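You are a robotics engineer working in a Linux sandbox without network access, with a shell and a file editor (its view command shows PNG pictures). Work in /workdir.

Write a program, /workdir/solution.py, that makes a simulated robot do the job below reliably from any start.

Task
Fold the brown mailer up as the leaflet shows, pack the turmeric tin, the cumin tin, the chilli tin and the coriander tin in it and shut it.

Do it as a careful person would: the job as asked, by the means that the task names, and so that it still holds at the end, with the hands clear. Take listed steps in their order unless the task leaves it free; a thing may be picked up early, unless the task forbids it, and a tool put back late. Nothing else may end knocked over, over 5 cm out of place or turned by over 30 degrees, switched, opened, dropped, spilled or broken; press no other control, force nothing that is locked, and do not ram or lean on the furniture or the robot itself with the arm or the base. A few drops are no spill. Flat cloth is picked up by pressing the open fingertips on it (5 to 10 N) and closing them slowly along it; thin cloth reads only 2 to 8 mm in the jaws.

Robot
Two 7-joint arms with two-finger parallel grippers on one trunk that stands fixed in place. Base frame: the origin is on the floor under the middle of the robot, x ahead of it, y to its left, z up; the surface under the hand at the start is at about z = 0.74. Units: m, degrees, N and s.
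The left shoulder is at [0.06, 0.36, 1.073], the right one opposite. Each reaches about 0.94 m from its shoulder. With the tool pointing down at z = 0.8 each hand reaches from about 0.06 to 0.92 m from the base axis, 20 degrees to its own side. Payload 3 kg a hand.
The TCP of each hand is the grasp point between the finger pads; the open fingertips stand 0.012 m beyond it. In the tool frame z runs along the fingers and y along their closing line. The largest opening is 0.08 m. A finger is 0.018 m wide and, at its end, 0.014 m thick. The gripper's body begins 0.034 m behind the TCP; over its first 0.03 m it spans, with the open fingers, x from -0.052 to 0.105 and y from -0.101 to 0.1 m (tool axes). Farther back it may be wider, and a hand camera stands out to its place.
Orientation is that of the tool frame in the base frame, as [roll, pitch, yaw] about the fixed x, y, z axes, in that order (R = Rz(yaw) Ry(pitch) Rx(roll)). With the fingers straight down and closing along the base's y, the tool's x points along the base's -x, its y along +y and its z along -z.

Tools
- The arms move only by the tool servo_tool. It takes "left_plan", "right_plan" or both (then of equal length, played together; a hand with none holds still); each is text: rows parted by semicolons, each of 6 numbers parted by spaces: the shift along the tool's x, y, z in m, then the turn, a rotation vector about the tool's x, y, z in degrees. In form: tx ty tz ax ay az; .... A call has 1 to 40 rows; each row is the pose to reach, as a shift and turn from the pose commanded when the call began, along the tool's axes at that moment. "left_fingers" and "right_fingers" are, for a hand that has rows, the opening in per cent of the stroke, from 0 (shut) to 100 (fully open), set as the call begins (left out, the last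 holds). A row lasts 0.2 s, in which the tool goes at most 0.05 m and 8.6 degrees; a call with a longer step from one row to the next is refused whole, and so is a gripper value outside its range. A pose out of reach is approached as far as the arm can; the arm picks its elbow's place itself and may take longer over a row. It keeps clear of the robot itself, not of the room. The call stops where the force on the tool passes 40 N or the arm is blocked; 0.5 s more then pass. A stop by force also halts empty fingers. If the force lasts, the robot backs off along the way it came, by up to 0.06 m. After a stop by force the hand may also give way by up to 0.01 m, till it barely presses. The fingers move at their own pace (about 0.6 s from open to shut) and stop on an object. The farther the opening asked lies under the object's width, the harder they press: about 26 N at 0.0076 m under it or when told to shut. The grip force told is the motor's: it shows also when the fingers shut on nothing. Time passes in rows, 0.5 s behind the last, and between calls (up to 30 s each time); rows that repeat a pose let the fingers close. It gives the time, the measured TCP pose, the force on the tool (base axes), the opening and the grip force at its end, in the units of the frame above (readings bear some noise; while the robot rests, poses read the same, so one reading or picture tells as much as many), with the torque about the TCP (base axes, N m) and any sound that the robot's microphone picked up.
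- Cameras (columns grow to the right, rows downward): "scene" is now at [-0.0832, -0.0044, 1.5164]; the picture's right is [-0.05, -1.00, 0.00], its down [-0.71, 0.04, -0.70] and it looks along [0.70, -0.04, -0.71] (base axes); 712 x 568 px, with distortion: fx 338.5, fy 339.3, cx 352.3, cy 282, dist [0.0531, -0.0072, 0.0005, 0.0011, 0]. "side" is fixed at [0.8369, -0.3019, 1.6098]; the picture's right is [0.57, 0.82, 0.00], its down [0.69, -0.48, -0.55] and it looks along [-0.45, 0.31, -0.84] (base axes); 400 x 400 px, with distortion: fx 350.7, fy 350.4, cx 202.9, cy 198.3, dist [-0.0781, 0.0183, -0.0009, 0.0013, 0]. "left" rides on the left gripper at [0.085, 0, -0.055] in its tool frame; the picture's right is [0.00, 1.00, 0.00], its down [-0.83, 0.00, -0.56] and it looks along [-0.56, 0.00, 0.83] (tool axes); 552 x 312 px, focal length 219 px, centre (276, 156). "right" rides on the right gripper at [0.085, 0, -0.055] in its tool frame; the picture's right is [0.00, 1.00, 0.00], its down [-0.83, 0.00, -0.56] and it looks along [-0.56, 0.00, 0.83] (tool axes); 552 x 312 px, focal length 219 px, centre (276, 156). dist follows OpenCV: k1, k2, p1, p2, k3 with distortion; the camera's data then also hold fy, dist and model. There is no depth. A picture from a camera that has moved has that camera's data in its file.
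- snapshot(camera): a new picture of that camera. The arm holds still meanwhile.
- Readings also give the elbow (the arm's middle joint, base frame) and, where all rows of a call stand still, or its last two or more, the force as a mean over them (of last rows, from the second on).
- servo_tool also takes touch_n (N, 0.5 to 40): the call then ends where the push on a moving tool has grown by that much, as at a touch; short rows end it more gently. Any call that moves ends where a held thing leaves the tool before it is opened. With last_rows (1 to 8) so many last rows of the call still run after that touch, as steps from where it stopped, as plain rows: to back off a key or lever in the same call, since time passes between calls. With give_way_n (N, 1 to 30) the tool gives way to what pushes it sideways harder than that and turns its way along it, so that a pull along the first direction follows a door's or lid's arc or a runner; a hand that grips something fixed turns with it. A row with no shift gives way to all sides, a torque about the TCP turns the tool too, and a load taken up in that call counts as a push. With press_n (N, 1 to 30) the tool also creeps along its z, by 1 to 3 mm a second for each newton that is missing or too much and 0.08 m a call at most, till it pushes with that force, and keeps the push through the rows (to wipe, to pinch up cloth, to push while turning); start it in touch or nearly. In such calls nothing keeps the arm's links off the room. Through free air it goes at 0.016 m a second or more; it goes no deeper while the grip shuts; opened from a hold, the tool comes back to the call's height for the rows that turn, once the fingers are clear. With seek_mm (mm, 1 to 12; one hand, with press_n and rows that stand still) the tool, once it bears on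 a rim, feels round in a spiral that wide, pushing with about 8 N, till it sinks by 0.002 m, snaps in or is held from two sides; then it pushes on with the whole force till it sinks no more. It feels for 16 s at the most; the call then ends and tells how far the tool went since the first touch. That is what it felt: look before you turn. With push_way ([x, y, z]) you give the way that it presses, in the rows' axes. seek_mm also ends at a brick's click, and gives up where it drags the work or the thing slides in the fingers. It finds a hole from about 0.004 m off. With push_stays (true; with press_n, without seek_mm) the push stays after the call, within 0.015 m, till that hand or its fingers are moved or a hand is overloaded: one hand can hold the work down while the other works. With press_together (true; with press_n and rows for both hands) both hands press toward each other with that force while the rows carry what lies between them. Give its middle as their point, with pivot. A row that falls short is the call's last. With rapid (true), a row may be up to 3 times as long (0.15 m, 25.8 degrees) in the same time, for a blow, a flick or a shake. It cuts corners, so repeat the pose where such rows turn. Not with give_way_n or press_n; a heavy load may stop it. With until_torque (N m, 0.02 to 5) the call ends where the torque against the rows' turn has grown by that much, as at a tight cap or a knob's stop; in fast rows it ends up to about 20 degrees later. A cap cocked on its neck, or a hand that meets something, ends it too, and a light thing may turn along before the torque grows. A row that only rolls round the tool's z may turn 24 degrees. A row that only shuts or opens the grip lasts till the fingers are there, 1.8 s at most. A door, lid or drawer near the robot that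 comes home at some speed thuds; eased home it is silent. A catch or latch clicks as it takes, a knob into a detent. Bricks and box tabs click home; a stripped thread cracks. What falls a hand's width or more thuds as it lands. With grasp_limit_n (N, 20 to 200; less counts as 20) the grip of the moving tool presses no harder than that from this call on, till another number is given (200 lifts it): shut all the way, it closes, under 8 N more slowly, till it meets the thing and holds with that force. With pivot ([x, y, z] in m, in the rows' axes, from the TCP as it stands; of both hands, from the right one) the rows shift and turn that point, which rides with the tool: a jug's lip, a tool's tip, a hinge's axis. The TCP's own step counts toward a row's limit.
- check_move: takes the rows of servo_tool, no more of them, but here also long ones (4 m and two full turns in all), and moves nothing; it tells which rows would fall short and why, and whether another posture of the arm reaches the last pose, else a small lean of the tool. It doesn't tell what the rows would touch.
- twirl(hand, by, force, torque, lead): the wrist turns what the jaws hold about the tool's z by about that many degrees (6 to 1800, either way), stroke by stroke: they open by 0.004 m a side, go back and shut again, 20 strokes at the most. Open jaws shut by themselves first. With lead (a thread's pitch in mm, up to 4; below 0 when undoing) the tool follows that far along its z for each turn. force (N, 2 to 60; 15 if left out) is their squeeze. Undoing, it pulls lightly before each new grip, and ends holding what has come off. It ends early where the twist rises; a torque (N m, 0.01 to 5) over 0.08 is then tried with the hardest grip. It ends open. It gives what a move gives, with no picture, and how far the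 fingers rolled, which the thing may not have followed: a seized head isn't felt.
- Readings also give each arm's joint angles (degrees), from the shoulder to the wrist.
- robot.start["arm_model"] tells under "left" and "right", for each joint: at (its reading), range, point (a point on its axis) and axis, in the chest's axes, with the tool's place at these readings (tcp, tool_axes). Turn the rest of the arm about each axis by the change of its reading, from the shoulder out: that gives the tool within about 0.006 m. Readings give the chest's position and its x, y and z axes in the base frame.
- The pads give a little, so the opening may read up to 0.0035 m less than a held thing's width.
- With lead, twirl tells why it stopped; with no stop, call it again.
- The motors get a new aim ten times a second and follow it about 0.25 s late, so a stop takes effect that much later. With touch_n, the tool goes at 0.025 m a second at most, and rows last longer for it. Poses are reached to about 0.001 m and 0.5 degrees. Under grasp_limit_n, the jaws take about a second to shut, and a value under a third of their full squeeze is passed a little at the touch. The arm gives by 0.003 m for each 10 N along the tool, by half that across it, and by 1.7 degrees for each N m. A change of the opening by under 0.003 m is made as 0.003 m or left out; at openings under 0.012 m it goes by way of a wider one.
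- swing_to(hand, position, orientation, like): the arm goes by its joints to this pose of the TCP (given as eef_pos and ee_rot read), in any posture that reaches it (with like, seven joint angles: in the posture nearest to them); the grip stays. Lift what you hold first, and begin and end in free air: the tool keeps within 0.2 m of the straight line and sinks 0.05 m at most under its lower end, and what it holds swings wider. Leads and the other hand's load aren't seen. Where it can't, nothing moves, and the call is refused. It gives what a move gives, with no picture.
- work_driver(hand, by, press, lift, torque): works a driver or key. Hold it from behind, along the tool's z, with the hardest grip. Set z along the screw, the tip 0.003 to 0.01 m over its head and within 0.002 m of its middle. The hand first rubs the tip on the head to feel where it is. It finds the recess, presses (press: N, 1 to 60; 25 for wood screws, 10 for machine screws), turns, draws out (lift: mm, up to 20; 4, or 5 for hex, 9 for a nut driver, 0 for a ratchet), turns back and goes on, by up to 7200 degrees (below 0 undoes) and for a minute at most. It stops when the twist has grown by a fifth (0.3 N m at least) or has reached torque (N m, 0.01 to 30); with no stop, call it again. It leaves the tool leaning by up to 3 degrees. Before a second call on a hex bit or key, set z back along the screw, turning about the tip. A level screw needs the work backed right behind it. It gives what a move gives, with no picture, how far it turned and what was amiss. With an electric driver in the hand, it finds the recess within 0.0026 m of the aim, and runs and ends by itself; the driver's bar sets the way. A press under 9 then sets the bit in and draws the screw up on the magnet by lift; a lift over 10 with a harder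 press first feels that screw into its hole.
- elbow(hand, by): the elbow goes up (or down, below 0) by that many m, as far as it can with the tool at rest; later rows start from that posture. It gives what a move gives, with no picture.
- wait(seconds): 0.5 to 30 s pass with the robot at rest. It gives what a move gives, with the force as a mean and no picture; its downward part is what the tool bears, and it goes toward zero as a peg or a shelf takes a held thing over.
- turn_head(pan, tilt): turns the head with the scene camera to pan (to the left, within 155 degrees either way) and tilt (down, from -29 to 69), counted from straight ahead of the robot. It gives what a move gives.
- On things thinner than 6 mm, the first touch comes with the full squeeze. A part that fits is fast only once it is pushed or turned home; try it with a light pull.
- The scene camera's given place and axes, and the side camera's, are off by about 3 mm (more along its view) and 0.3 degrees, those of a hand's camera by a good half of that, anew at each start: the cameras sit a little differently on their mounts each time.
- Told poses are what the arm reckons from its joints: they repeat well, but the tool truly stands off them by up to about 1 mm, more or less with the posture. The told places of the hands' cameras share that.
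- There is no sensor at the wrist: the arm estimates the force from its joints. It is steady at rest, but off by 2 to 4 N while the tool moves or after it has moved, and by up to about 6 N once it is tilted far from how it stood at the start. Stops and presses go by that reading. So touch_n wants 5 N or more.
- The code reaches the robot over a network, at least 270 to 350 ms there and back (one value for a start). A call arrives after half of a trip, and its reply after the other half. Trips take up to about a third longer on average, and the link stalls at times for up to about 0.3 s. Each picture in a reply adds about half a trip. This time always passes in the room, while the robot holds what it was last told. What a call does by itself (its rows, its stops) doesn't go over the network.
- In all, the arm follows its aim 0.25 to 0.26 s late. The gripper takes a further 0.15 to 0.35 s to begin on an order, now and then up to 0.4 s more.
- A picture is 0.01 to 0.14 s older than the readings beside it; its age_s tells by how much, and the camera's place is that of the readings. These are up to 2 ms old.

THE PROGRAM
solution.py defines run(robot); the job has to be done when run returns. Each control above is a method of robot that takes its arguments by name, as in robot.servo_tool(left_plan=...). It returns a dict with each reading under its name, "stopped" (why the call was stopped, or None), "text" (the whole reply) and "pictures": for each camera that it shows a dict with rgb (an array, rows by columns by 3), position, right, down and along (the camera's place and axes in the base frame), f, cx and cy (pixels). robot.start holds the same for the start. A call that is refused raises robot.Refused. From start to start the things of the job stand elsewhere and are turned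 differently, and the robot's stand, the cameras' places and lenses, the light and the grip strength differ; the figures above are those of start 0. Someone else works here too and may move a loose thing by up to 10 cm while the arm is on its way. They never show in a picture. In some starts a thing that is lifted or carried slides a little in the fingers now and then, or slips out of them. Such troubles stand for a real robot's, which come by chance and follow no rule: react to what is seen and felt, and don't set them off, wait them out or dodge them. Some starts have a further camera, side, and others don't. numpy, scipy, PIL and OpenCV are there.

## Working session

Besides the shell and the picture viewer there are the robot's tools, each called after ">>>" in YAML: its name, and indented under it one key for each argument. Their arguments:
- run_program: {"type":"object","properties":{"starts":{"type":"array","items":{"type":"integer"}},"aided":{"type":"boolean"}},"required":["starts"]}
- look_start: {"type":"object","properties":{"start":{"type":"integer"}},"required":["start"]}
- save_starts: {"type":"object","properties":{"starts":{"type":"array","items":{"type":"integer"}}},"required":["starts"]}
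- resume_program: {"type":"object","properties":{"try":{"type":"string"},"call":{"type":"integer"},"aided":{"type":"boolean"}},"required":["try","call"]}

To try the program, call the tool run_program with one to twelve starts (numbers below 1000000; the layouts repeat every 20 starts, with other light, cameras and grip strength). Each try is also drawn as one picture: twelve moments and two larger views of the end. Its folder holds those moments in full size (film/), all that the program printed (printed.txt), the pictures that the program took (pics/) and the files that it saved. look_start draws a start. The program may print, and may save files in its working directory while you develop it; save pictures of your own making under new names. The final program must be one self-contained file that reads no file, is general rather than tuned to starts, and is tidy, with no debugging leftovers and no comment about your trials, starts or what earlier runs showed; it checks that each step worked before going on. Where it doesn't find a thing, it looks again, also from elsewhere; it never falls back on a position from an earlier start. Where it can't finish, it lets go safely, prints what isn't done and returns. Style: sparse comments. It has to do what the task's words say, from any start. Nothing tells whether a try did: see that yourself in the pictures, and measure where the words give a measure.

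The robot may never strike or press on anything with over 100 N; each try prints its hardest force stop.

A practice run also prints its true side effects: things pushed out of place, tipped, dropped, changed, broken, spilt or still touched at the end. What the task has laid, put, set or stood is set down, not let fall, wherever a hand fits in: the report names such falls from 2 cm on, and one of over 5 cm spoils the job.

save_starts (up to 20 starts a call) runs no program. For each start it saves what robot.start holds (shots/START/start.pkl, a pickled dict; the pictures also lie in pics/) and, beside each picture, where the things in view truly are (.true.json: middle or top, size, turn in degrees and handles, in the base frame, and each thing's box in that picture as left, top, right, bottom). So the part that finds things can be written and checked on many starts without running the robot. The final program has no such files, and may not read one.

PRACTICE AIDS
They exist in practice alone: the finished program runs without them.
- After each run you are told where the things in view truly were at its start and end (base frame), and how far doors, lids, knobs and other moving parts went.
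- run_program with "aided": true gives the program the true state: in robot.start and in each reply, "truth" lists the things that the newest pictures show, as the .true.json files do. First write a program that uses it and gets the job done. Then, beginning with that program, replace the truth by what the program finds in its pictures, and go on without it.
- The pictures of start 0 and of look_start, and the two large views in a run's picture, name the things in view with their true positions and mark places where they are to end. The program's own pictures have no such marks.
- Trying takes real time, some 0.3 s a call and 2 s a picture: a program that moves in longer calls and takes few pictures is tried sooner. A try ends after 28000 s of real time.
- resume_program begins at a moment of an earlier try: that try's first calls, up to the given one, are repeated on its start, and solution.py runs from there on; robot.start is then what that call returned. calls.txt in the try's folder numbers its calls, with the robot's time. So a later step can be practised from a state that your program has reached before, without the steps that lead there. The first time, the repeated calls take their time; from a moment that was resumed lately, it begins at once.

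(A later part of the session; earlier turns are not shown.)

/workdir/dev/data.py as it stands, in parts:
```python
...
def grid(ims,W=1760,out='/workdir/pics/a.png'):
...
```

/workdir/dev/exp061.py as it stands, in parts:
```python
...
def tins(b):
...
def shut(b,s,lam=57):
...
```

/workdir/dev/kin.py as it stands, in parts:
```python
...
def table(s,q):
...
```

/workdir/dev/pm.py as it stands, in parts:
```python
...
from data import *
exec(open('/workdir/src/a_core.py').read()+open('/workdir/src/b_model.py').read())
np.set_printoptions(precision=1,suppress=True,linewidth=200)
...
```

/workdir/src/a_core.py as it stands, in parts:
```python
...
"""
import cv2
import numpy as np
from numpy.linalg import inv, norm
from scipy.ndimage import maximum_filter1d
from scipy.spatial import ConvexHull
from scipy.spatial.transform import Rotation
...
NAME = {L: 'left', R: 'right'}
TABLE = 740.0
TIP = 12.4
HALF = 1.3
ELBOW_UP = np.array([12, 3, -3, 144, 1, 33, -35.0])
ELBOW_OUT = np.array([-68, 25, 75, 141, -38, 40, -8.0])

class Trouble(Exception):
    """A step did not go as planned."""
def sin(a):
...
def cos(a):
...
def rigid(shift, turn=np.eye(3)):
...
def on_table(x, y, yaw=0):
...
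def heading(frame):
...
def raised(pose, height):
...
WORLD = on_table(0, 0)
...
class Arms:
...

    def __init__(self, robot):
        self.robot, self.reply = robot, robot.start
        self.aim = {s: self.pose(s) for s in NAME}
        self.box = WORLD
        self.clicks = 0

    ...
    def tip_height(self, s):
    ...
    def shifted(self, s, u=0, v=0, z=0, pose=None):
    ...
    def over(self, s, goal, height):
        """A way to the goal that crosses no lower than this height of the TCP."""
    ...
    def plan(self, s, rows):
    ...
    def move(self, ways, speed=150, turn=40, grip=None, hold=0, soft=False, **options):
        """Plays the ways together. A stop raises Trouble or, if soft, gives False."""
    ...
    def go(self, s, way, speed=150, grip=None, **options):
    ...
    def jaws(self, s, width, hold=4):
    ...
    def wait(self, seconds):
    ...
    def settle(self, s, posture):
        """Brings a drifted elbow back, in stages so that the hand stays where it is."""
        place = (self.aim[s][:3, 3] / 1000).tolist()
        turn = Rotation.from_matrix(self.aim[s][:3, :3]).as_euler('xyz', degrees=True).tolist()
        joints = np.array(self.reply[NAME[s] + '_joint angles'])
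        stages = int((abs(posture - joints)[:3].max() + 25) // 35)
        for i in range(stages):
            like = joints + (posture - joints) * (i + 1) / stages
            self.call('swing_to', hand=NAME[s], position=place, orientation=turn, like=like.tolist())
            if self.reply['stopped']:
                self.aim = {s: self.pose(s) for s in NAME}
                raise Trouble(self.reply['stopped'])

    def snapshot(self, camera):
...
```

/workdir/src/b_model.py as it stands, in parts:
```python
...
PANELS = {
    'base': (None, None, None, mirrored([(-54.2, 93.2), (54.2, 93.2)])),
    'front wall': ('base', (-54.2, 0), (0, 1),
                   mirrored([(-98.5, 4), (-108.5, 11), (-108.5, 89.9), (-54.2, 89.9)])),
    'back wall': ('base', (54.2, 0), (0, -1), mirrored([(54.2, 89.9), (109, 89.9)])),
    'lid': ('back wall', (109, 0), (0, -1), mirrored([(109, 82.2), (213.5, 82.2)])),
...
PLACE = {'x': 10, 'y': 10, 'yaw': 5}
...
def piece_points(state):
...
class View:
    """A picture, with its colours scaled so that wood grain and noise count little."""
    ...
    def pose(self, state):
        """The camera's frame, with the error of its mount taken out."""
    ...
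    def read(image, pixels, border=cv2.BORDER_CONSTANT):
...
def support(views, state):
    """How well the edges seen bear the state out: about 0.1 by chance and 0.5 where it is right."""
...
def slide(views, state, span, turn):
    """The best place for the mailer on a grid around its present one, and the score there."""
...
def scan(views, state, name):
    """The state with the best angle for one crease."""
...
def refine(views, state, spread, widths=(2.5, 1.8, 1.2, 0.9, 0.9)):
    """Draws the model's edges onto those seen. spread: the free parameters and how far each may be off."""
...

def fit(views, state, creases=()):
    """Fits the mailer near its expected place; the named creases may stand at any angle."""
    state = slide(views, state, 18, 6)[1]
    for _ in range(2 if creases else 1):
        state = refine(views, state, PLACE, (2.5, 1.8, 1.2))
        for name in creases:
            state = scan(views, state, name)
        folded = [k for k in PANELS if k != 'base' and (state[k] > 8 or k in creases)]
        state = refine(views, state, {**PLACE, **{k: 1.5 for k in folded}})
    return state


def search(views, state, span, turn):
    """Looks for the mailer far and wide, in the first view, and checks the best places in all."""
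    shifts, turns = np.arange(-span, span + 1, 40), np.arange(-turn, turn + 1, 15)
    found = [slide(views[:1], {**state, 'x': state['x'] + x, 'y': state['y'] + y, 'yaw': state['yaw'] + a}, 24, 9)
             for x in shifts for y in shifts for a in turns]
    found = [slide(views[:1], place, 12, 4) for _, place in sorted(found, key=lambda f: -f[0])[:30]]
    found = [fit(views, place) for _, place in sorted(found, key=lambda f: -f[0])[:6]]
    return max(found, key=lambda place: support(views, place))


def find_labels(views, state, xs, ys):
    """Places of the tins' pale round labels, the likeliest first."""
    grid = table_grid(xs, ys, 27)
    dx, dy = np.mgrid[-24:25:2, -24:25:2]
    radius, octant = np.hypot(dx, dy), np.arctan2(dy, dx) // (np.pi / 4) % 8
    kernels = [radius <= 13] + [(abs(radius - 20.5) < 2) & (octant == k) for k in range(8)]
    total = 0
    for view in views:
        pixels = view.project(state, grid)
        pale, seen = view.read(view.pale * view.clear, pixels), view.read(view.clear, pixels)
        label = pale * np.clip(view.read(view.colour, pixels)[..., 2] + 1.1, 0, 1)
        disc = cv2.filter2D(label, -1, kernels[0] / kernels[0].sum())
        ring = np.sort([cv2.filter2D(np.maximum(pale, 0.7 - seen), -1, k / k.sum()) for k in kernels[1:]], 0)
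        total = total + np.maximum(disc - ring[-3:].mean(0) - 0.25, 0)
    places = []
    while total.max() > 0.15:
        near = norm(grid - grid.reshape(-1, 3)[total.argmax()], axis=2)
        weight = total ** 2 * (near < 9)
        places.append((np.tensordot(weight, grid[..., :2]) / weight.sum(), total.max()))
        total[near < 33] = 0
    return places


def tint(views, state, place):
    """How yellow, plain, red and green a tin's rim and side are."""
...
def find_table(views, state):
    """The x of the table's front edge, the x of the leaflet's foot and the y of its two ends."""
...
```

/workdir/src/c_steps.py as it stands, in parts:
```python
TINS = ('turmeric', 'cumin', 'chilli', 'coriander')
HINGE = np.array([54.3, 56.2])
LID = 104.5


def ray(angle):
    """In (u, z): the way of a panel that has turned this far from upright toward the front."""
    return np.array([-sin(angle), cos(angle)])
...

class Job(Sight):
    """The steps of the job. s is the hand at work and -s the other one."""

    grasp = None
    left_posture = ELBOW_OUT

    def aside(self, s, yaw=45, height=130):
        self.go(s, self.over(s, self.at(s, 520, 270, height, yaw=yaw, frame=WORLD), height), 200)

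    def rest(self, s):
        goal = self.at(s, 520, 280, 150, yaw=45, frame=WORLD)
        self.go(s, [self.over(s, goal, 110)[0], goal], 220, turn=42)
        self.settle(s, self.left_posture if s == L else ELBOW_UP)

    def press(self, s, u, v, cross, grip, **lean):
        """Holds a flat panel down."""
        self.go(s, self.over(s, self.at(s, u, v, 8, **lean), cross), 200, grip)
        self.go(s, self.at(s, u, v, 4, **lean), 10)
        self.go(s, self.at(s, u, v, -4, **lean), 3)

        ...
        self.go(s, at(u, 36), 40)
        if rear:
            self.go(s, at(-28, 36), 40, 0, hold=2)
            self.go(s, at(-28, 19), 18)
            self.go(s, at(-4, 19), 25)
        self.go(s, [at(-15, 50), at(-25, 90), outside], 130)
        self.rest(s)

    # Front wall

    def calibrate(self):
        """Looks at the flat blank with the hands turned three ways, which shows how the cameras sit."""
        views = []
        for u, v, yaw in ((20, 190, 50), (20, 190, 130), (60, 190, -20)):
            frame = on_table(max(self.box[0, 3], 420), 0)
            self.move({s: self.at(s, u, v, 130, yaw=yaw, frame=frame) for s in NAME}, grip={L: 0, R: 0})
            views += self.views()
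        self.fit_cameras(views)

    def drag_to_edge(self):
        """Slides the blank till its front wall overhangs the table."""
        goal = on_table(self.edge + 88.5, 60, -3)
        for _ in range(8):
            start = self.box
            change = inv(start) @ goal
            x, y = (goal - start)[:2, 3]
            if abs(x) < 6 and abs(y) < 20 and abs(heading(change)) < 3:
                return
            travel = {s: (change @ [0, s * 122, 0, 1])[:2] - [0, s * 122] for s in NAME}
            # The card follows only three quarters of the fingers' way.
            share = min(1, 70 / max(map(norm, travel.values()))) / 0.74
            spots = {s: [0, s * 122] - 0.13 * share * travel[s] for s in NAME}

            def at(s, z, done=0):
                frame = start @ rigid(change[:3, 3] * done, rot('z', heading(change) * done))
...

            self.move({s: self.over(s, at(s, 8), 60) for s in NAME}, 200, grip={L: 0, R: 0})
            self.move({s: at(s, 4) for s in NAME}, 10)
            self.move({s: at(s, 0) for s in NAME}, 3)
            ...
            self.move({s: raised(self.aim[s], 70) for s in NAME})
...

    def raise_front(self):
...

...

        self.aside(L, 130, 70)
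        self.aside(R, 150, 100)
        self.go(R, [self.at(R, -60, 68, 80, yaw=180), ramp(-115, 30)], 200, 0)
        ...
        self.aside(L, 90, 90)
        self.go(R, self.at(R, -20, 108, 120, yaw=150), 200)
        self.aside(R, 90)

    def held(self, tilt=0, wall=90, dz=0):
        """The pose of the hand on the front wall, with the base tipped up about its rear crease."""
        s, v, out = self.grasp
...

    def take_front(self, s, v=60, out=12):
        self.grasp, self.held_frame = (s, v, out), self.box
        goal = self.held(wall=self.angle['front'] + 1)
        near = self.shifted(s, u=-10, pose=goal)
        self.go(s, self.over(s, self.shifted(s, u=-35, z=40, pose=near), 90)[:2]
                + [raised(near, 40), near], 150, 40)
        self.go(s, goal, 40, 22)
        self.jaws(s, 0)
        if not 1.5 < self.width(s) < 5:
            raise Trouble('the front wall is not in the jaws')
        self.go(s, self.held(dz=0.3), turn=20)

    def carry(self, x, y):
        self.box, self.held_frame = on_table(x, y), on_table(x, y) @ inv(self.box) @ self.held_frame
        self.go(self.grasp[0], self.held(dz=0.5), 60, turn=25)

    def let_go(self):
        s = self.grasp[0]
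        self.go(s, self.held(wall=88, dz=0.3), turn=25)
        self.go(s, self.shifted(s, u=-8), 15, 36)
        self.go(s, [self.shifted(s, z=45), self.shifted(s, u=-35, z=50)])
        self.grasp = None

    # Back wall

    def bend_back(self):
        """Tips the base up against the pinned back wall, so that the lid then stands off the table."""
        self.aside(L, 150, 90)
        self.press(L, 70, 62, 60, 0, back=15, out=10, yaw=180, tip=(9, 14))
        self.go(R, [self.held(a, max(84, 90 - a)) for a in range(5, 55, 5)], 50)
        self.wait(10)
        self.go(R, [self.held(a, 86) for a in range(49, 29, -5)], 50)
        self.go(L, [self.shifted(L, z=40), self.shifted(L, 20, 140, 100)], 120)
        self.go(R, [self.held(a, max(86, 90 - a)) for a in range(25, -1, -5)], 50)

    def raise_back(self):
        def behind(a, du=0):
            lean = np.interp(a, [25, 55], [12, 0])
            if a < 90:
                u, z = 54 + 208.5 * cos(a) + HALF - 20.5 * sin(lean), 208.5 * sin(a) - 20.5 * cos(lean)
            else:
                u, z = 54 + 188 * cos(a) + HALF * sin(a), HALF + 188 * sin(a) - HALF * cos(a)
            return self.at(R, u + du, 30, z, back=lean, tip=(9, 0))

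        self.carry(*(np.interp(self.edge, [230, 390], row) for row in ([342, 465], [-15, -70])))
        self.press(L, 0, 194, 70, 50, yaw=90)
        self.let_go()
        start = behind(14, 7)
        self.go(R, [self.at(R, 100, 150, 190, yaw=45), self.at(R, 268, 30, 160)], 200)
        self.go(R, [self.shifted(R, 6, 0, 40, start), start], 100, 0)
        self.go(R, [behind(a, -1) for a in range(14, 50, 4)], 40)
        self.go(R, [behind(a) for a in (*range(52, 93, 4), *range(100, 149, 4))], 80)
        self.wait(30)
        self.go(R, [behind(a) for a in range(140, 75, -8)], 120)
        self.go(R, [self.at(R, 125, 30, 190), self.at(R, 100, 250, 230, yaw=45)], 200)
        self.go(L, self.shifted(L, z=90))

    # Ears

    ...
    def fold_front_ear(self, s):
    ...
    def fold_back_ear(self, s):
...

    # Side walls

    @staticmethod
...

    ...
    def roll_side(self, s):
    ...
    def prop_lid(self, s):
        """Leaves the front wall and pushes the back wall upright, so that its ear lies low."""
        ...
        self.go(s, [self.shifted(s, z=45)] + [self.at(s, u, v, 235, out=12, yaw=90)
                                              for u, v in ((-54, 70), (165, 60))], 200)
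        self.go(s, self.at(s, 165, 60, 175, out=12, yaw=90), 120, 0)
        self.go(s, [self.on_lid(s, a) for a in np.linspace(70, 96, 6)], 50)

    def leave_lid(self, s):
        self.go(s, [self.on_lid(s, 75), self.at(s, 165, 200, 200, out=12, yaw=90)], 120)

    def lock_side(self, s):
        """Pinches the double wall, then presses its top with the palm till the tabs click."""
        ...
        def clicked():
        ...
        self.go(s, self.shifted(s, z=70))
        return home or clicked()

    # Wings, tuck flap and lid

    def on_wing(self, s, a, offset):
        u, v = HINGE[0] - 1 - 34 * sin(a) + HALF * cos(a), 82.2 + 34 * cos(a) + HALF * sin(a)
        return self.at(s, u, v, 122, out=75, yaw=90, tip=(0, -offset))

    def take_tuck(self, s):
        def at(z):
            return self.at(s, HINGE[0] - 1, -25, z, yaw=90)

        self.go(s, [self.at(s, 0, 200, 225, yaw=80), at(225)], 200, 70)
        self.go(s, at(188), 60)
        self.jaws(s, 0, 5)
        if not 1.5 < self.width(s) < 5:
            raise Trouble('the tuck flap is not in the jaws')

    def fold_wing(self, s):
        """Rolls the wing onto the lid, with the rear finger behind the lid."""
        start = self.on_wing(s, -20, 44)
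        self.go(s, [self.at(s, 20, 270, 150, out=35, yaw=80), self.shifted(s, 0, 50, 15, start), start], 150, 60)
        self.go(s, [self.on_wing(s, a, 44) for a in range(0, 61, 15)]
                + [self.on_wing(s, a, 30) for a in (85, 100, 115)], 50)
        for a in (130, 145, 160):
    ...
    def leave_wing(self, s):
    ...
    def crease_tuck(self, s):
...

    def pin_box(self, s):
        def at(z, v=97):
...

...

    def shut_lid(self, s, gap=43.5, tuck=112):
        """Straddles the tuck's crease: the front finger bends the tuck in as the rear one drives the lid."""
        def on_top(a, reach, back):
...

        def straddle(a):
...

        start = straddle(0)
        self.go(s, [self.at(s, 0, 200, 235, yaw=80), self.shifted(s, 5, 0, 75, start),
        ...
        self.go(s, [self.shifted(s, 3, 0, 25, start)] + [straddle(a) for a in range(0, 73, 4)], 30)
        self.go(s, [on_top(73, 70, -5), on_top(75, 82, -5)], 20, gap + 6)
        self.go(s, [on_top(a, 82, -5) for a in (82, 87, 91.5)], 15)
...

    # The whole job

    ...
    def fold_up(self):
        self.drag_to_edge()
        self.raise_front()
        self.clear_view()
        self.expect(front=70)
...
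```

```bash
cd /workdir; cp src/c_steps.py dev/c_steps_067.py
python3 - <<'P'
s=open('src/b_model.py').read()
def rep(a,b):
    global s
    assert a in s, a
    s=s.replace(a,b)
old=s[s.index("def fit(views"):s.index("def search(")]
rep(old,'''def fit(views, state, loose=(), unknown=()):
    """Fits the mailer near its expected place. Loose creases may be a little off, unknown ones a lot."""
    state = slide(views, state, 18, 6)[1]
    for _ in range(2 if unknown else 1):
        state = refine(views, state, PLACE, (2.5, 1.8, 1.2))
        for name in unknown:
            state = scan(views, state, name)
        state = refine(views, state, {**PLACE, **dict.fromkeys(loose, 1.5)})
    return state


''')
open('src/b_model.py','w').write(s)
s=open('src/a_core.py').read()
rep("from scipy.spatial import ConvexHull","from scipy.optimize import linear_sum_assignment\nfrom scipy.spatial import ConvexHull")
rep("HALF = 1.3\n","HALF = 1.3\nTINS = ('turmeric', 'cumin', 'chilli', 'coriander')\n")
rep("stages = int((abs(posture - joints)[:3].max() + 25) // 35)","stages = int((max(*abs(posture - joints)[:3], abs(joints[4]) - 90) + 25) // 35)")
open('src/a_core.py','w').write(s)
P
cat > src/b_sight.py <<'E'


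class Sight(Arms):
    """Keeps track of the mailer, the tins and the table."""

    def __init__(self, robot):
        super().__init__(robot)
        self.state = {**dict.fromkeys(PANELS, 0.0), 'x': 460, 'y': 0, 'yaw': 0}
        self.loose, self.usual = [], 0.4
        self.tins = {}

    def view(self, s=None):
        if s is None:
            return View('scene', self.snapshot('scene'))
        return View(NAME[s], self.snapshot(NAME[s]), self.width(s))

    def views(self):
        return [self.view(), self.view(L), self.view(R)]

    def accept(self, state):
        self.state, self.box = state, on_table(state['x'], state['y'], state['yaw'])

    def survey(self, vantages):
        """Finds the flat blank. Seen with the hands turned three ways, it also shows how the cameras sit."""
        seen = []
        for vantage in 3 * vantages:
            self.move({s: self.at(s, *vantage[:3], yaw=vantage[3], frame=WORLD) for s in NAME}, grip={L: 0, R: 0})
            views = self.views()
            state = fit(views, self.state)
            if not seen or support(views, state) < 0.7 * self.usual:
                state = search(views, self.state, 200, 60)
            if np.hypot(state['x'] - self.state['x'], state['y'] - self.state['y']) > 10:
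                seen = []
            self.state, self.usual = state, support(views, state)
            seen += views * bool(self.usual > 0.15)
            if len(seen) == 3 * len(vantages):
                break
        else:
            raise Trouble('the mailer was not found')
        mounts = {(camera, i): (3 if i < 3 else 0.3) * share for i in range(6)
                  for camera, share in (('scene', 1), ('left', 0.55), ('right', 0.55))}
        state = {**state, **dict.fromkeys(mounts, 0.0)}
        self.accept(refine(seen, state, {**PLACE, **mounts}, (3, 3, 2.5, 2, 1.5, 1.2, 1, 0.9, 0.9, 0.9)))
        self.usual = support(seen, self.state)
        self.edge, self.foot, self.leaflet = find_table(seen[::3], self.state)

    def look(self, expected=()):
        """Measures the mailer; expected gives the angles that the creases just worked should have."""
        views, expected = self.views(), dict(expected)
        self.loose = [k for k in PANELS if k in self.loose or k in expected]
        guess = {**self.state, **expected, 'x': self.box[0, 3], 'y': self.box[1, 3], 'yaw': heading(self.box)}
        found = [fit(views, guess, self.loose, expected)]
        if support(views, found[0]) < 0.77 * self.usual:
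            found += [fit(views, place, self.loose, self.loose) for place in (guess, search(views, guess, 120, 30))]
        state = max(found, key=lambda place: support(views, place))
        if support(views, state) < 0.55 * self.usual:
            raise Trouble('the mailer is not where it should be')
        self.usual = (self.usual + support(views, state)) / 2
        self.accept(state)
        return views

    def moved(self):
        before = self.box
        self.look()
        change = inv(before) @ self.box
        return norm(change[:2, 3]) > 6 or abs(heading(change)) > 3

    def spot_tins(self, views):
        labels = find_labels(views, self.state, np.arange(self.edge - 10, 930, 2), np.arange(-540, 500, 2))
        places = [p for p in labels if p[0] < self.foot - 10 or not self.leaflet[0] < p[1] < self.leaflet[1]][:4]
        tints = np.reshape([tint(views, self.state, place) for place in places], (-1, 4))
        self.tins = {TINS[k]: places[i] for k, i in zip(*linear_sum_assignment(-tints.T))}
        return len(self.tins) == len(TINS)

    def tin_below(self, s, place):
        xs, ys = (np.arange(c - 50, c + 50, 2) for c in place)
        return next((p for p in find_labels([self.view(s)], self.state, xs, ys) if norm(p - place) < 15), None)

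    def obstacles(self, but):
        """Points on the leaflet, the mailer and all tins but one."""
        ys, zs = (g.ravel() for g in np.meshgrid(np.linspace(*self.leaflet, 30), np.arange(0, 280, 12)))
        points = [np.c_[self.foot + 0.4 * zs, ys, TABLE + zs], piece_points(self.state)[:, 0]]
        turn = np.arange(0, 360, 20)
        points += [np.c_[place + 20 * np.c_[cos(turn), sin(turn)], 0 * turn + TABLE + 26]
                   for name, place in self.tins.items() if name != but]
        points = np.concatenate(points)
        return points[points[:, 2] > TABLE + 8]
E
python3 - <<'P'
s=open('/workdir/src/b_model.py').read()
a="        places.append((np.tensordot(weight, grid[..., :2]) / weight.sum(), total.max()))"
assert a in s
s=s.replace(a,"        places.append(np.tensordot(weight, grid[..., :2]) / weight.sum())").replace("while total.max() > 0.15:","while total.max() > 0.25:")
open('/workdir/src/b_model.py','w').write(s)

s=open('/workdir/src/c_steps.py').read()
def rep(a,b):
    global s
    assert a in s, a
    s=s.replace(a,b)
def between(a,b,new):
    global s
    i=s.index(a); j=s.index(b,i) if b else len(s); s=s[:i]+new+s[j:]
between("TINS = (","HINGE =","\n\n")
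rep("LID = 104.5\n",'''LID = 104.5
SLOTS_FOR_TINS = ((25, 30), (-20, 30), (25, -30), (-20, -30))
HAND = np.array([[(-20, -101, -100), (20, 101, -34)], [(-52, -15, -78), (-20, 15, -42)],
                 [(20, -19, -95), (112, 19, -46)], [(-44, -44, -230), (44, 44, -100)]])
''')
rep('''class Job(Sight):''','''def clearance(pose, width, points):
    """The least gap between the hand and the points."""
    fingers = [[(-9, y - 7, -34), (9, y + 7, TIP)] for y in (-width / 2 - 7, width / 2 + 7)]
    low, high = np.r_[HAND, fingers].transpose(1, 0, 2)
    local = ((points - pose[:3, 3]) @ pose[:3, :3])[:, None]
    beyond = np.maximum(low - local, local - high)
    return (norm(np.maximum(beyond, 0), axis=2) + np.minimum(beyond.max(2), 0)).min()


class Job(Sight):''')
between("    # Tins","    # Front wall",'''    # Tins

    def tin_pose(self, s, place, z, lean, yaw=0):
        return self.at(s, 0, 0, z, back=lean, frame=on_table(*place, -s * yaw))

    def in_box(self, place):
        return (inv(self.box) @ [*place, TABLE, 1])[:2]

    def boxed(self, place):
        return self.state['left outer wall'] > 60 and (abs(self.in_box(place)) < [45, 78]).all()

    def parked(self, place):
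        return 275 < abs(place[1]) < 410 and self.foot - 105 < place[0] < self.foot - 30

    def find_tins(self):
        views = self.look()
        for x, y, yaw in ((420, 330, 10), (420, 200, 80), (330, 230, 130)):
            if self.spot_tins(views):
                break
            self.move({s: self.at(s, x, y, 240, yaw=yaw, frame=WORLD) for s in NAME})
            views += self.views()
        else:
            self.spot_tins(views)
        if len(views) > 3:
            self.rest_both()

    def plan_grab(self, s, name, leans):
        """The lean, the yaw and the way in that leave the hand the most room."""
        place, points = self.tins[name], self.obstacles(name)
        shoulder = np.array([60, s * 360, 1073])
        easy = np.interp(norm(place - shoulder[:2]), [300, 550], [8, -10])
        plans = []
        for lean, yaw, height, width in product(leans, range(-45, 121, 15), (55, 100, 240), (62, 48)):
            way = [self.tin_pose(s, p, z, lean, yaw) for p, z in (((520, s * 280), height), (place, height), (place, 50))]
            grip = self.tin_pose(s, place, 15.4, lean, yaw)
            passed = [rigid(a[:3, 3] + t * (b - a)[:3, 3], a[:3, :3])
                      for a, b in zip(way, way[1:]) for t in (0.4, 0.6, 0.8, 0.9, 1)]
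            room = min(clearance(pose, width, points) for pose in passed + [grip])
            stretch = max(norm((pose @ [0, 0, -210, 1])[:3] - shoulder) for pose in (way[1], grip)) - 792
            cost = abs(yaw - 20) / 40 + abs(lean - easy) / 6 + height / 50 - width / 5 + max(stretch, 0) * 2
            plans.append((min(room, 15) - cost, lean, yaw, width, way))
        return max(plans, key=lambda plan: plan[0])[1:]

    def grab(self, name, leans):
        """Takes a tin and brings it out to the hand's own side. Gives the hand and its lean, or None."""
        s = L if self.tins[name][1] > 0 else R
        lean, yaw, width, way = self.plan_grab(s, name, leans)
        self.go(s, self.over(s, way[0], 150)[1:] + way[1:], 150, width)
        place = self.tin_below(s, self.tins[name])
        if place is not None:
            self.go(s, self.tin_pose(s, place, 36, lean, yaw), 40)
            if self.go(s, self.tin_pose(s, place, 18 if self.boxed(place) else 15.4, lean, yaw), 18, soft=True):
                self.jaws(s, 0)
                if not 22 < self.width(s) < 44:
                    self.jaws(s, width)
                elif self.go(s, way[::-1], 110, soft=True):
                    return s, lean
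        self.drop_out(s, way[1])

    def drop_out(self, s, above):
        """Withdraws a hand whose tin has gone; if it still has the tin, it sets it down first."""
        if 22 < self.width(s) < 42:
            self.go(s, raised(self.aim[s], 14 - self.tip_height(s)), 12, soft=True, touch_n=8)
            self.jaws(s, 46)
        self.go(s, raised(self.aim[s], max(30, (above - self.aim[s])[2, 3])), 80)
        self.rest(s)

    def set_down(self, s, way, pose):
        """Carries a tin along the way and lowers it till it stands."""
        if not (self.go(s, way, 110, soft=True) and self.width(s) > 22):
            return False
        self.go(s, raised(pose, -0.5), 10, soft=True, touch_n=8)
        if (self.aim[s] - pose)[2, 3] > 14:
            return False
        self.jaws(s, 45, 3)
        return True

    def park(self, name):
        """Sets a tin in a far corner, clear of the blank and the hands."""
        held = self.grab(name, (8, 0, -10, -20))
        if not held:
            return
        s, lean = held
        others = [p for k, p in self.tins.items() if k != name]
        spots = [np.array([self.foot - x, s * y]) for x in (60, 90) for y in range(290, 400, 10)]
        spot = max(spots, key=lambda q: min([norm(q - p) for p in others] + [78]))
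        above = self.tin_pose(s, spot, 55, lean)
        way = [self.tin_pose(s, (self.foot - 160, s * 300), 55, lean), above, raised(above, -12)]
        if self.set_down(s, way, self.tin_pose(s, spot, 15.4, lean)):
            self.go(s, above, 80)
        self.drop_out(s, above)

    def park_tins(self):
        for _ in range(10):
            self.find_tins()
            todo = [k for k, p in self.tins.items() if not self.parked(p)]
            if not todo:
                return
            self.park(max(todo, key=lambda k: self.tins[k][0]))
        raise Trouble('the tins could not be moved aside')

    def pack(self, name, slot):
        held = self.grab(name, (-10,))
        if not held:
            return
        s, rear = held[0], slot[0] > 0

        def at(u, z):
            return self.at(s, u, s * slot[1], z, back=-10)

        # The upright lid keeps the hand from the rear row, so those tins are pushed there.
        u = 5 if rear else slot[0]
        outside = self.at(s, -90, 210, 90, back=-10)
        placed = self.go(s, outside, 110, soft=True)
        if placed:
            self.look()
            placed = self.set_down(s, [at(-45, 90), at(-15, 85), at(min(u, -15), 52), at(u, 43)], at(u, 18))
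        if placed and rear:
            self.go(s, [at(u, 36), at(-28, 36)], 40)
            self.jaws(s, 0)
            if self.go(s, at(-28, 19), 18, soft=True):
                self.go(s, at(-4, 19), 25, soft=True)
        if self.boxed(self.aim[s][:2, 3]):
            self.go(s, [raised(self.aim[s], 15), at(-15, 52), at(-25, 90), outside], 110)
        self.drop_out(s, outside)

    def pack_tins(self):
        for _ in range(14):
            self.find_tins()
            todo, free = dict(self.tins), list(SLOTS_FOR_TINS)
            for slot in SLOTS_FOR_TINS:
                there = [k for k, p in todo.items() if norm(self.in_box(p) - slot) < 14]
                if there and (25, slot[1]) not in set(free) - {slot}:
                    del todo[there[0]]
                    free.remove(slot)
            if not todo or all(map(self.boxed, self.tins.values())) and len(free) < 2:
                return
            name = max(todo, key=lambda k: self.boxed(todo[k]))
            if self.parked(todo[name]) or self.boxed(todo[name]):
                self.pack(name, free[0])
            else:
                self.park(name)

''')
between("    def calibrate(self):","    def drag_to_edge","")
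rep("for _ in range(8):\n            start = self.box","for _ in range(10):\n            start = self.box")
rep('''            self.move({s: self.over(s, at(s, 8), 60) for s in NAME}, 200, grip={L: 0, R: 0})
''','''            self.move({s: self.over(s, at(s, 60), 70) for s in NAME}, 200, grip={L: 0, R: 0})
            if self.moved():
                continue
            self.move({s: at(s, 9) for s in NAME}, 80)
''')
rep('''        self.aside(L, 130, 70)
''','''        self.drag_to_edge()
        self.aside(L, 130, 70)
''')
rep('''        self.go(R, self.at(R, -20, 108, 120, yaw=150), 200)
        self.aside(R, 90)
''','''        self.go(R, self.at(R, -20, 108, 120, yaw=150), 200)
        self.aside(R, 90)
        self.rest_both()
        self.look({'front wall': 85})
''')
between("    def take_front(","    # Back wall",'''    def take_front(self, s, v=60, out=12):
        self.grasp, self.held_frame = (s, v, out), self.box
        self.slack = self.state['front wall']
        goal = self.held(wall=self.slack + 1)
        near = self.shifted(s, u=-10, pose=goal)
        self.go(s, self.over(s, self.shifted(s, u=-35, z=40, pose=near), 90)[:2] + [raised(near, 40)], 150, 40)
        if self.moved():
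            raise Trouble('the mailer has been moved')
        self.go(s, near, 80)
        self.go(s, goal, 40, 22)
        self.jaws(s, 0)
        if not 1.5 < self.width(s) < 5:
            raise Trouble('the front wall is not in the jaws')
        self.go(s, self.held(dz=0.3), turn=20)
        self.state['front wall'] = 90

    def carry(self, x, y):
        self.box, self.held_frame = on_table(x, y), on_table(x, y) @ inv(self.box) @ self.held_frame
        self.go(self.grasp[0], self.held(dz=0.5), 60, turn=25)
        self.look()
        if self.width(self.grasp[0]) < 1.5 or norm(self.box[:2, 3] - [x, y]) > 12:
            raise Trouble('the front wall has slipped in the jaws')

    def let_go(self):
        s = self.grasp[0]
        self.go(s, self.held(wall=88, dz=0.3), turn=25)
        self.go(s, self.shifted(s, u=-8), 15, 36)
        self.go(s, [self.shifted(s, z=45), self.shifted(s, u=-35, z=50)])
        self.grasp, self.state['front wall'] = None, self.slack

    def hold_front(self, s):
        if self.grasp and self.grasp[0] == s:
            return
        if self.grasp:
            self.let_go()
        self.rest_both()
        self.look()
        self.take_front(s)
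        self.carry(min(500, self.foot - 180), 0)

''')
rep('''    def raise_back(self):
        def behind''','''    def push_back(self):
        def behind''')
rep('''        self.carry(*(np.interp(self.edge, [230, 390], row) for row in ([342, 465], [-15, -70])))
        self.press(L, 0, 194, 70, 50, yaw=90)
        self.let_go()
''','')
rep('''        self.go(L, self.shifted(L, z=90))

    # Ears''','''
    def raise_back(self):
        self.take_front(R, 65, 0)
        if self.state['back wall'] < 15:
            self.carry(min(500, self.foot - 275), -40)
            self.bend_back()
            self.look({'back wall': 22})
        x = np.clip(self.foot - 345, 342, 465)
        self.carry(x, np.interp(x, [342, 465], [-15, -70]))
        self.press(L, 0, 194, 70, 50, yaw=90)
        self.let_go()
        for _ in range(2):
            self.push_back()
            self.look({'back wall': 80, 'lid': 3})
            if self.state['back wall'] > 60:
                break
        self.go(L, self.shifted(L, z=90))

    # Ears''')
rep('''    # Side walls
''','''    def fold_ear(self, s, end):
        self.hold_front(-s)
        if end == 'front':
            self.fold_front_ear(s)
        else:
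            self.fold_back_ear(s)
        self.rest(s)
        self.look({f'{NAME[s]} {end} ear': 86 if end == 'front' else 74})

    # Side walls
''')
rep("((-54, 70), (165, 60))","((-54, 70), (150, 60))")
rep("self.at(s, 165, 60, 175, out=12, yaw=90)","self.at(s, 145, 60, 175, out=12, yaw=90)")
rep("self.at(s, 165, 200, 200, out=12, yaw=90)","self.at(s, 140, 200, 200, out=12, yaw=90)")
rep('''        return home or clicked()
''','''        return home or clicked()

    def fold_side(self, s):
        self.hold_front(-s)
        self.roll_side(s)
        if self.locked:
            self.let_go()
            self.rest(-s)
        else:
            self.prop_lid(-s)
        home = self.lock_side(s)
        if not self.locked:
            self.leave_lid(-s)
        self.rest_both()
        square = {f'{NAME[s]} {part}': angle for part, angle in (
            ('front ear', 89.5), ('back ear', 89.5), ('outer wall', 89.5), ('wall top', 91), ('inner wall', 89))}
        square.update({'front wall': 89.5, 'back wall': 90.5})
        self.state.update(square)
        self.look({f'{NAME[s]} outer wall': 89.5})
        if home and self.state[f'{NAME[s]} outer wall'] > 80:
            self.locked.append(s)
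            self.state.update(square)
            self.loose = [k for k in self.loose if k not in square]
''')
rep('''        self.go(s, [self.at(s, 0, 200, 225, yaw=80), at(225)], 200, 70)
''','''        self.go(s, [self.at(s, 0, 200, 225, yaw=80), at(225)], 200, 70)
        if self.moved():
            raise Trouble('the mailer has been moved')
''')
between("    def pin_box(","    def pin_box(","")
rep('''    def pin_box(self, s):''','''    def fold_flaps(self, s, tuck):
        """Folds a wing while the other hand holds the tuck flap, and then that flap if asked."""
        self.take_tuck(-s)
        self.fold_wing(s)
        expected = {NAME[s] + ' lid wing': 90}
        if tuck:
            self.go(s, self.at(s, HINGE[0] - 2.3, 52, 122, out=75, yaw=90), 20, 0, hold=5)
            if not 4.5 < self.width(s) < 16:
                raise Trouble('the wing is not in the jaws')
            self.crease_tuck(-s)
            self.rest(-s)
            expected = {NAME[s] + ' lid wing': 100, 'tuck flap': 54}
        self.leave_wing(s)
        if not tuck:
            self.jaws(-s, 40, 3)
            self.go(-s, raised(self.aim[-s], 45), 100)
            self.go(-s, self.at(-s, 0, 200, 225, yaw=80), 200)
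        self.rest_both()
        self.look(expected)

    def pin_box(self, s):''')
between("        start = straddle(0)","        self.go(s, [on_top(73",'''        first = np.clip(self.state['lid'] - 3, 0, 55)
        start = straddle(first)
        way = [self.shifted(s, u, 0, z, start) for u, z in np.outer([75, 48, 25], ray(first / 2 - 5))]
        self.go(s, [self.at(s, 0, 200, 235, yaw=80), *way[:2]], 150, gap)
        self.go(s, way[2:] + [straddle(a) for a in np.linspace(first, 72, 19)], 30)
''')
between("    # The whole job",None,'''    def shut(self):
        self.pin_box(R)
        self.shut_lid(L)
        self.go(R, self.shifted(R, v=30, z=50))
        self.rest_both()
        self.wait(5)
        self.state['tuck flap'] = 88
        self.look({'lid': 90})
        if self.state['lid'] < 75:
            self.look({'tuck flap': 55})

    # The whole job

    def withdraw(self):
        """Lets go and takes both hands away."""
        self.aim, self.grasp = {s: self.pose(s) for s in NAME}, None
        for s in NAME:
            self.go(s, self.aim[s], grip=min(80, self.width(s) + 20), hold=3, soft=True)
            clear = self.aim[s] @ rigid([0, 0, -45])
            self.go(s, [clear, raised(clear, max(0, TABLE + 240 - clear[2, 3]))], 60, soft=True)
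            self.go(s, self.at(s, 450, 280, 240, yaw=45, frame=WORLD), soft=True)
        self.rest_both()

    def achieve(self, what, done, action, *arguments):
        """Works at one step till it is seen to be done, starting afresh after trouble."""
        for _ in range(3):
            if done():
                break
            try:
                action(*arguments)
            except Trouble as trouble:
                print(f'Starting again on {what}: {trouble}')
                self.withdraw()
                self.look({k: self.state[k] for k in self.loose})
        if not done():
            raise Trouble(what)

    def folded(self, name, least):
        return lambda: self.state[name] > least

    def work(self):
        self.rest_both()
        self.survey([(460, 200, 130, 50), (460, 200, 130, 130), (500, 200, 130, -20)])
        self.rest_both()
        self.find_tins()
        self.achieve('clearing the table', lambda: all(map(self.parked, self.tins.values())), self.park_tins)
        self.achieve('the front wall', self.folded('front wall', 72), self.raise_front)
        self.achieve('the back wall', self.folded('back wall', 60), self.raise_back)
        for s, end in ((R, 'back'), (L, 'back'), (L, 'front'), (R, 'front')):
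            ear = f'{NAME[s]} {end} ear'
            self.achieve('the ' + ear, self.folded(ear, 55), self.fold_ear, s, end)
        for s in (R, L):
            self.achieve(f'the {NAME[s]} side wall', lambda: s in self.locked, self.fold_side, s)
        self.left_posture = ELBOW_UP
        self.rest_both()
        self.achieve('packing the tins', lambda: sum(map(self.boxed, self.tins.values())) == 4, self.pack_tins)
        self.achieve('the left wing', self.folded('left lid wing', 70), self.fold_flaps, L, False)
        self.achieve('the right wing and the tuck flap', self.folded('tuck flap', 30), self.fold_flaps, R, True)
        self.achieve('shutting the lid', self.folded('lid', 84), self.shut)


def run(robot):
    job = Job(robot)
    try:
        job.work()
    except Trouble as trouble:
        print(f'Not done, with all that follows it: {trouble}')
        try:
            job.withdraw()
        except Trouble as blocked:
            print(f'The hands could not be taken away: {blocked}')
''')
rep('''    grasp = None
    left_posture = ELBOW_OUT
''','''    def __init__(self, robot):
        super().__init__(robot)
        self.grasp, self.locked, self.left_posture = None, [], ELBOW_OUT
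''')
rep('''    def press(self, s, u, v''','''    def rest_both(self):
        for s in NAME:
            self.rest(s)

    def press(self, s, u, v''')
rep('''        goal = self.at(s, 520, 280, 150, yaw=45, frame=WORLD)
        self.go(s, [self.over(s, goal, 110)[0], goal], 220, turn=42)
''','''        goal = self.at(s, 520, 280, 150, yaw=45, frame=WORLD)
        if not np.allclose(goal, self.aim[s], atol=0.01):
            self.go(s, [self.over(s, goal, 110)[0], goal], 220, turn=42)
''')
open('/workdir/src/c_steps.py','w').write(s)
s=open('/workdir/src/a_core.py').read()
rep("import cv2\n","from itertools import product\n\nimport cv2\n")
open('/workdir/src/a_core.py','w').write(s)
P
```

```text
(no output)
```

```bash
cd /workdir && wc -l src/*.py dev/*.py && cat src/a_core.py
```

```text
   190 src/a_core.py
   312 src/b_model.py
    87 src/b_sight.py
    20 src/b_truth.py
   685 src/c_steps.py
    88 src/z_dev.py
    12 dev/b.py
   547 dev/c_steps_067.py
    50 dev/card.py
     6 dev/d1.py
    10 dev/d2.py
    19 dev/data.py
    28 dev/dry.py
    18 dev/e1.py
    10 dev/ev.py
   459 dev/exp061.py
    30 dev/fitshape.py
    17 dev/grid.py
   124 dev/kin.py
   111 dev/lib0.py
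    25 dev/pm.py
   244 dev/s1.py
    88 dev/s2.py
    22 dev/show.py
    13 dev/t1.py
     8 dev/t2.py
    13 dev/t3.py
    27 dev/util.py
  3263 total
"""Folds the mailer, packs the four tins and shuts the lid.

Lengths are in mm and angles in degrees. The mailer's frame has its origin on the table under
the middle of the base: u runs toward the lid, v sideways (toward the hand in question), z up.
"""
from itertools import product

import cv2
import numpy as np
from numpy.linalg import inv, norm
from scipy.ndimage import maximum_filter1d
from scipy.optimize import linear_sum_assignment
from scipy.spatial import ConvexHull
from scipy.spatial.transform import Rotation

L, R = 1, -1
NAME = {L: 'left', R: 'right'}
TABLE = 740.0
TIP = 12.4
HALF = 1.3
TINS = ('turmeric', 'cumin', 'chilli', 'coriander')
ELBOW_UP = np.array([12, 3, -3, 144, 1, 33, -35.0])
ELBOW_OUT = np.array([-68, 25, 75, 141, -38, 40, -8.0])


class Trouble(Exception):
    """A step did not go as planned."""


def sin(a):
    return np.sin(np.radians(a))


def cos(a):
    return np.cos(np.radians(a))


def rot(axis, angle):
    return Rotation.from_euler(axis, angle, degrees=True).as_matrix()


def rigid(shift, turn=np.eye(3)):
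    pose = np.eye(4)
    pose[:3, :3], pose[:3, 3] = turn, shift
    return pose


def on_table(x, y, yaw=0):
    return rigid([x, y, TABLE], rot('z', yaw))


def heading(frame):
    return np.degrees(np.arctan2(frame[1, 0], frame[0, 0]))


def raised(pose, height):
    return rigid([0, 0, height]) @ pose


WORLD = on_table(0, 0)
DOWN = rot('y', 180)


def split(s, pose):
    """A hand's pose as place, lean and yaw; the yaw is unwrapped within the wrist's range."""
    turn = pose[:3, :3] @ DOWN.T
    lean = np.cross([0, 0, 1], turn[:, 2])
    lean *= np.arctan2(norm(lean), turn[2, 2]) / max(norm(lean), 1e-9)
    yaw = heading(Rotation.from_rotvec(-lean).as_matrix() @ turn)
    return np.r_[pose[:3, 3], np.degrees(lean[:2]), (130 - s * yaw) % 360 - 130]


def join(s, q):
    lean = Rotation.from_rotvec([q[3], q[4], 0], degrees=True).as_matrix()
    return rigid(q[:3], lean @ rot('z', -s * q[5]) @ DOWN)


class Arms:
    """Both arms, moved along lists of poses."""

    def __init__(self, robot):
        self.robot, self.reply = robot, robot.start
        self.aim = {s: self.pose(s) for s in NAME}
        self.box = WORLD
        self.clicks = 0

    def pose(self, s):
        turn = Rotation.from_euler('xyz', self.reply[NAME[s] + '_ee_rot'], degrees=True)
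        return rigid(np.array(self.reply[NAME[s] + '_eef_pos']) * 1000, turn.as_matrix())

    def width(self, s):
        return self.reply[NAME[s] + '_width'] * 1000

    def tip_height(self, s):
        return self.pose(s)[2, 3] - TABLE - TIP

    def at(self, s, u, v, z, out=0, back=0, yaw=0, tip=(0, 0), frame=None):
        """The pose that puts a point of the fingertips' plane at (u, v, z).

        The hand leans out to its own side and back toward the lid. At yaw 0 its camera is toward
        the robot, at 90 outward; tip is then (toward the camera, toward the lid).
        """
        turn = rot('x', -s * out) @ rot('y', back) @ rot('z', -s * yaw) @ DOWN
        place = np.array([u, s * v, z]) - turn @ [tip[0], s * tip[1], TIP]
        return (self.box if frame is None else frame) @ rigid(place, turn)

    def shifted(self, s, u=0, v=0, z=0, pose=None):
        return rigid(self.box[:3, :3] @ [u, s * v, z]) @ (self.aim[s] if pose is None else pose)

    def over(self, s, goal, height):
        """A way to the goal that crosses no lower than this height of the TCP."""
        return [raised(p, max(0, TABLE + height - p[2, 3])) for p in (self.aim[s], goal)] + [goal]

    def rows(self, s, way, speed, turn):
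        rows, here = [], split(s, self.aim[s])
        for pose in way if isinstance(way, list) else [way]:
            step = split(s, pose) - here
            seconds = max(norm(step[:3]) / speed, (norm(step[3:5]) + abs(step[5])) / turn)
            count = max(1, int(np.ceil(seconds / 0.2 - 1e-6)))
            rows += [join(s, here + step * (i + 1) / count) for i in range(count)]
            here = here + step
        return rows

    def plan(self, s, rows):
        steps = [inv(self.aim[s]) @ pose for pose in rows]
        steps = [[*d[:3, 3] / 1000, *Rotation.from_matrix(d[:3, :3]).as_rotvec(True)] for d in steps]
        return '; '.join(' '.join(f'{x:.5f}' for x in step) for step in steps)

    def call(self, tool, **arguments):
        try:
            reply = getattr(self.robot, tool)(**arguments)
        except self.robot.Refused as refusal:
            raise Trouble(f'a move was refused ({refusal})')
        self.reply = {**self.reply, **reply}
        self.clicks += str(reply.get('heard')).count('click')
        return reply

    def move(self, ways, speed=150, turn=40, grip=None, hold=0, soft=False, **options):
        """Plays the ways together. A stop raises Trouble or, if soft, gives False."""
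        rows = {s: self.rows(s, way, speed, turn) for s, way in ways.items()}
        count = max(map(len, rows.values())) + hold
        rows = {s: way + way[-1:] * (count - len(way)) for s, way in rows.items()}
        fingers = {NAME[s] + '_fingers': width / 0.8 for s, width in (grip or {}).items()}
        for first in range(0, count, 40):
            part = {s: way[first:first + 40] for s, way in rows.items()}
            plans = {NAME[s] + '_plan': self.plan(s, way) for s, way in part.items()}
            reply = self.call('servo_tool', **plans, **fingers, **options)
            self.aim.update({s: way[-1] for s, way in part.items()})
            short = [s for s in rows if NAME[s] + ' hand out of reach' in reply['text']]
            if not (reply['stopped'] or short):
                continue
            meant = dict(self.aim)
            self.aim.update({s: self.pose(s) for s in (NAME if reply['stopped'] else short)})
            if soft:
                return False
            if short or 'held thing left' not in reply['stopped']:
                raise Trouble(reply['stopped'] or 'a pose was out of reach')
            # Card that slides off a finger stops the call too; go on from the nearest row.
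            near = min(range(first, min(count, first + 40)), key=lambda i: sum(
                norm((rows[s][i] - self.aim[s])[:3, 3]) for s in rows))
            meant.update({s: way[near:] for s, way in rows.items()})
            return self.move(meant, speed, turn, grip, **options)
        return True

    def go(self, s, way, speed=150, grip=None, **options):
        return self.move({s: way}, speed, grip=None if grip is None else {s: grip}, **options)

    def jaws(self, s, width, hold=4):
        self.go(s, self.aim[s], grip=width, hold=hold)

    def wait(self, seconds):
        self.call('wait', seconds=seconds)

    def settle(self, s, posture):
        """Brings a drifted elbow back, in stages so that the hand stays where it is."""
        place = (self.aim[s][:3, 3] / 1000).tolist()
        turn = Rotation.from_matrix(self.aim[s][:3, :3]).as_euler('xyz', degrees=True).tolist()
        joints = np.array(self.reply[NAME[s] + '_joint angles'])
        stages = int((max(*abs(posture - joints)[:3], abs(joints[4]) - 90) + 25) // 35)
        for i in range(stages):
            like = joints + (posture - joints) * (i + 1) / stages
            self.call('swing_to', hand=NAME[s], position=place, orientation=turn, like=like.tolist())
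            if self.reply['stopped']:
                self.aim = {s: self.pose(s) for s in NAME}
                raise Trouble(self.reply['stopped'])

    def snapshot(self, camera):
        return self.call('snapshot', camera=camera)['pictures'][camera]
```

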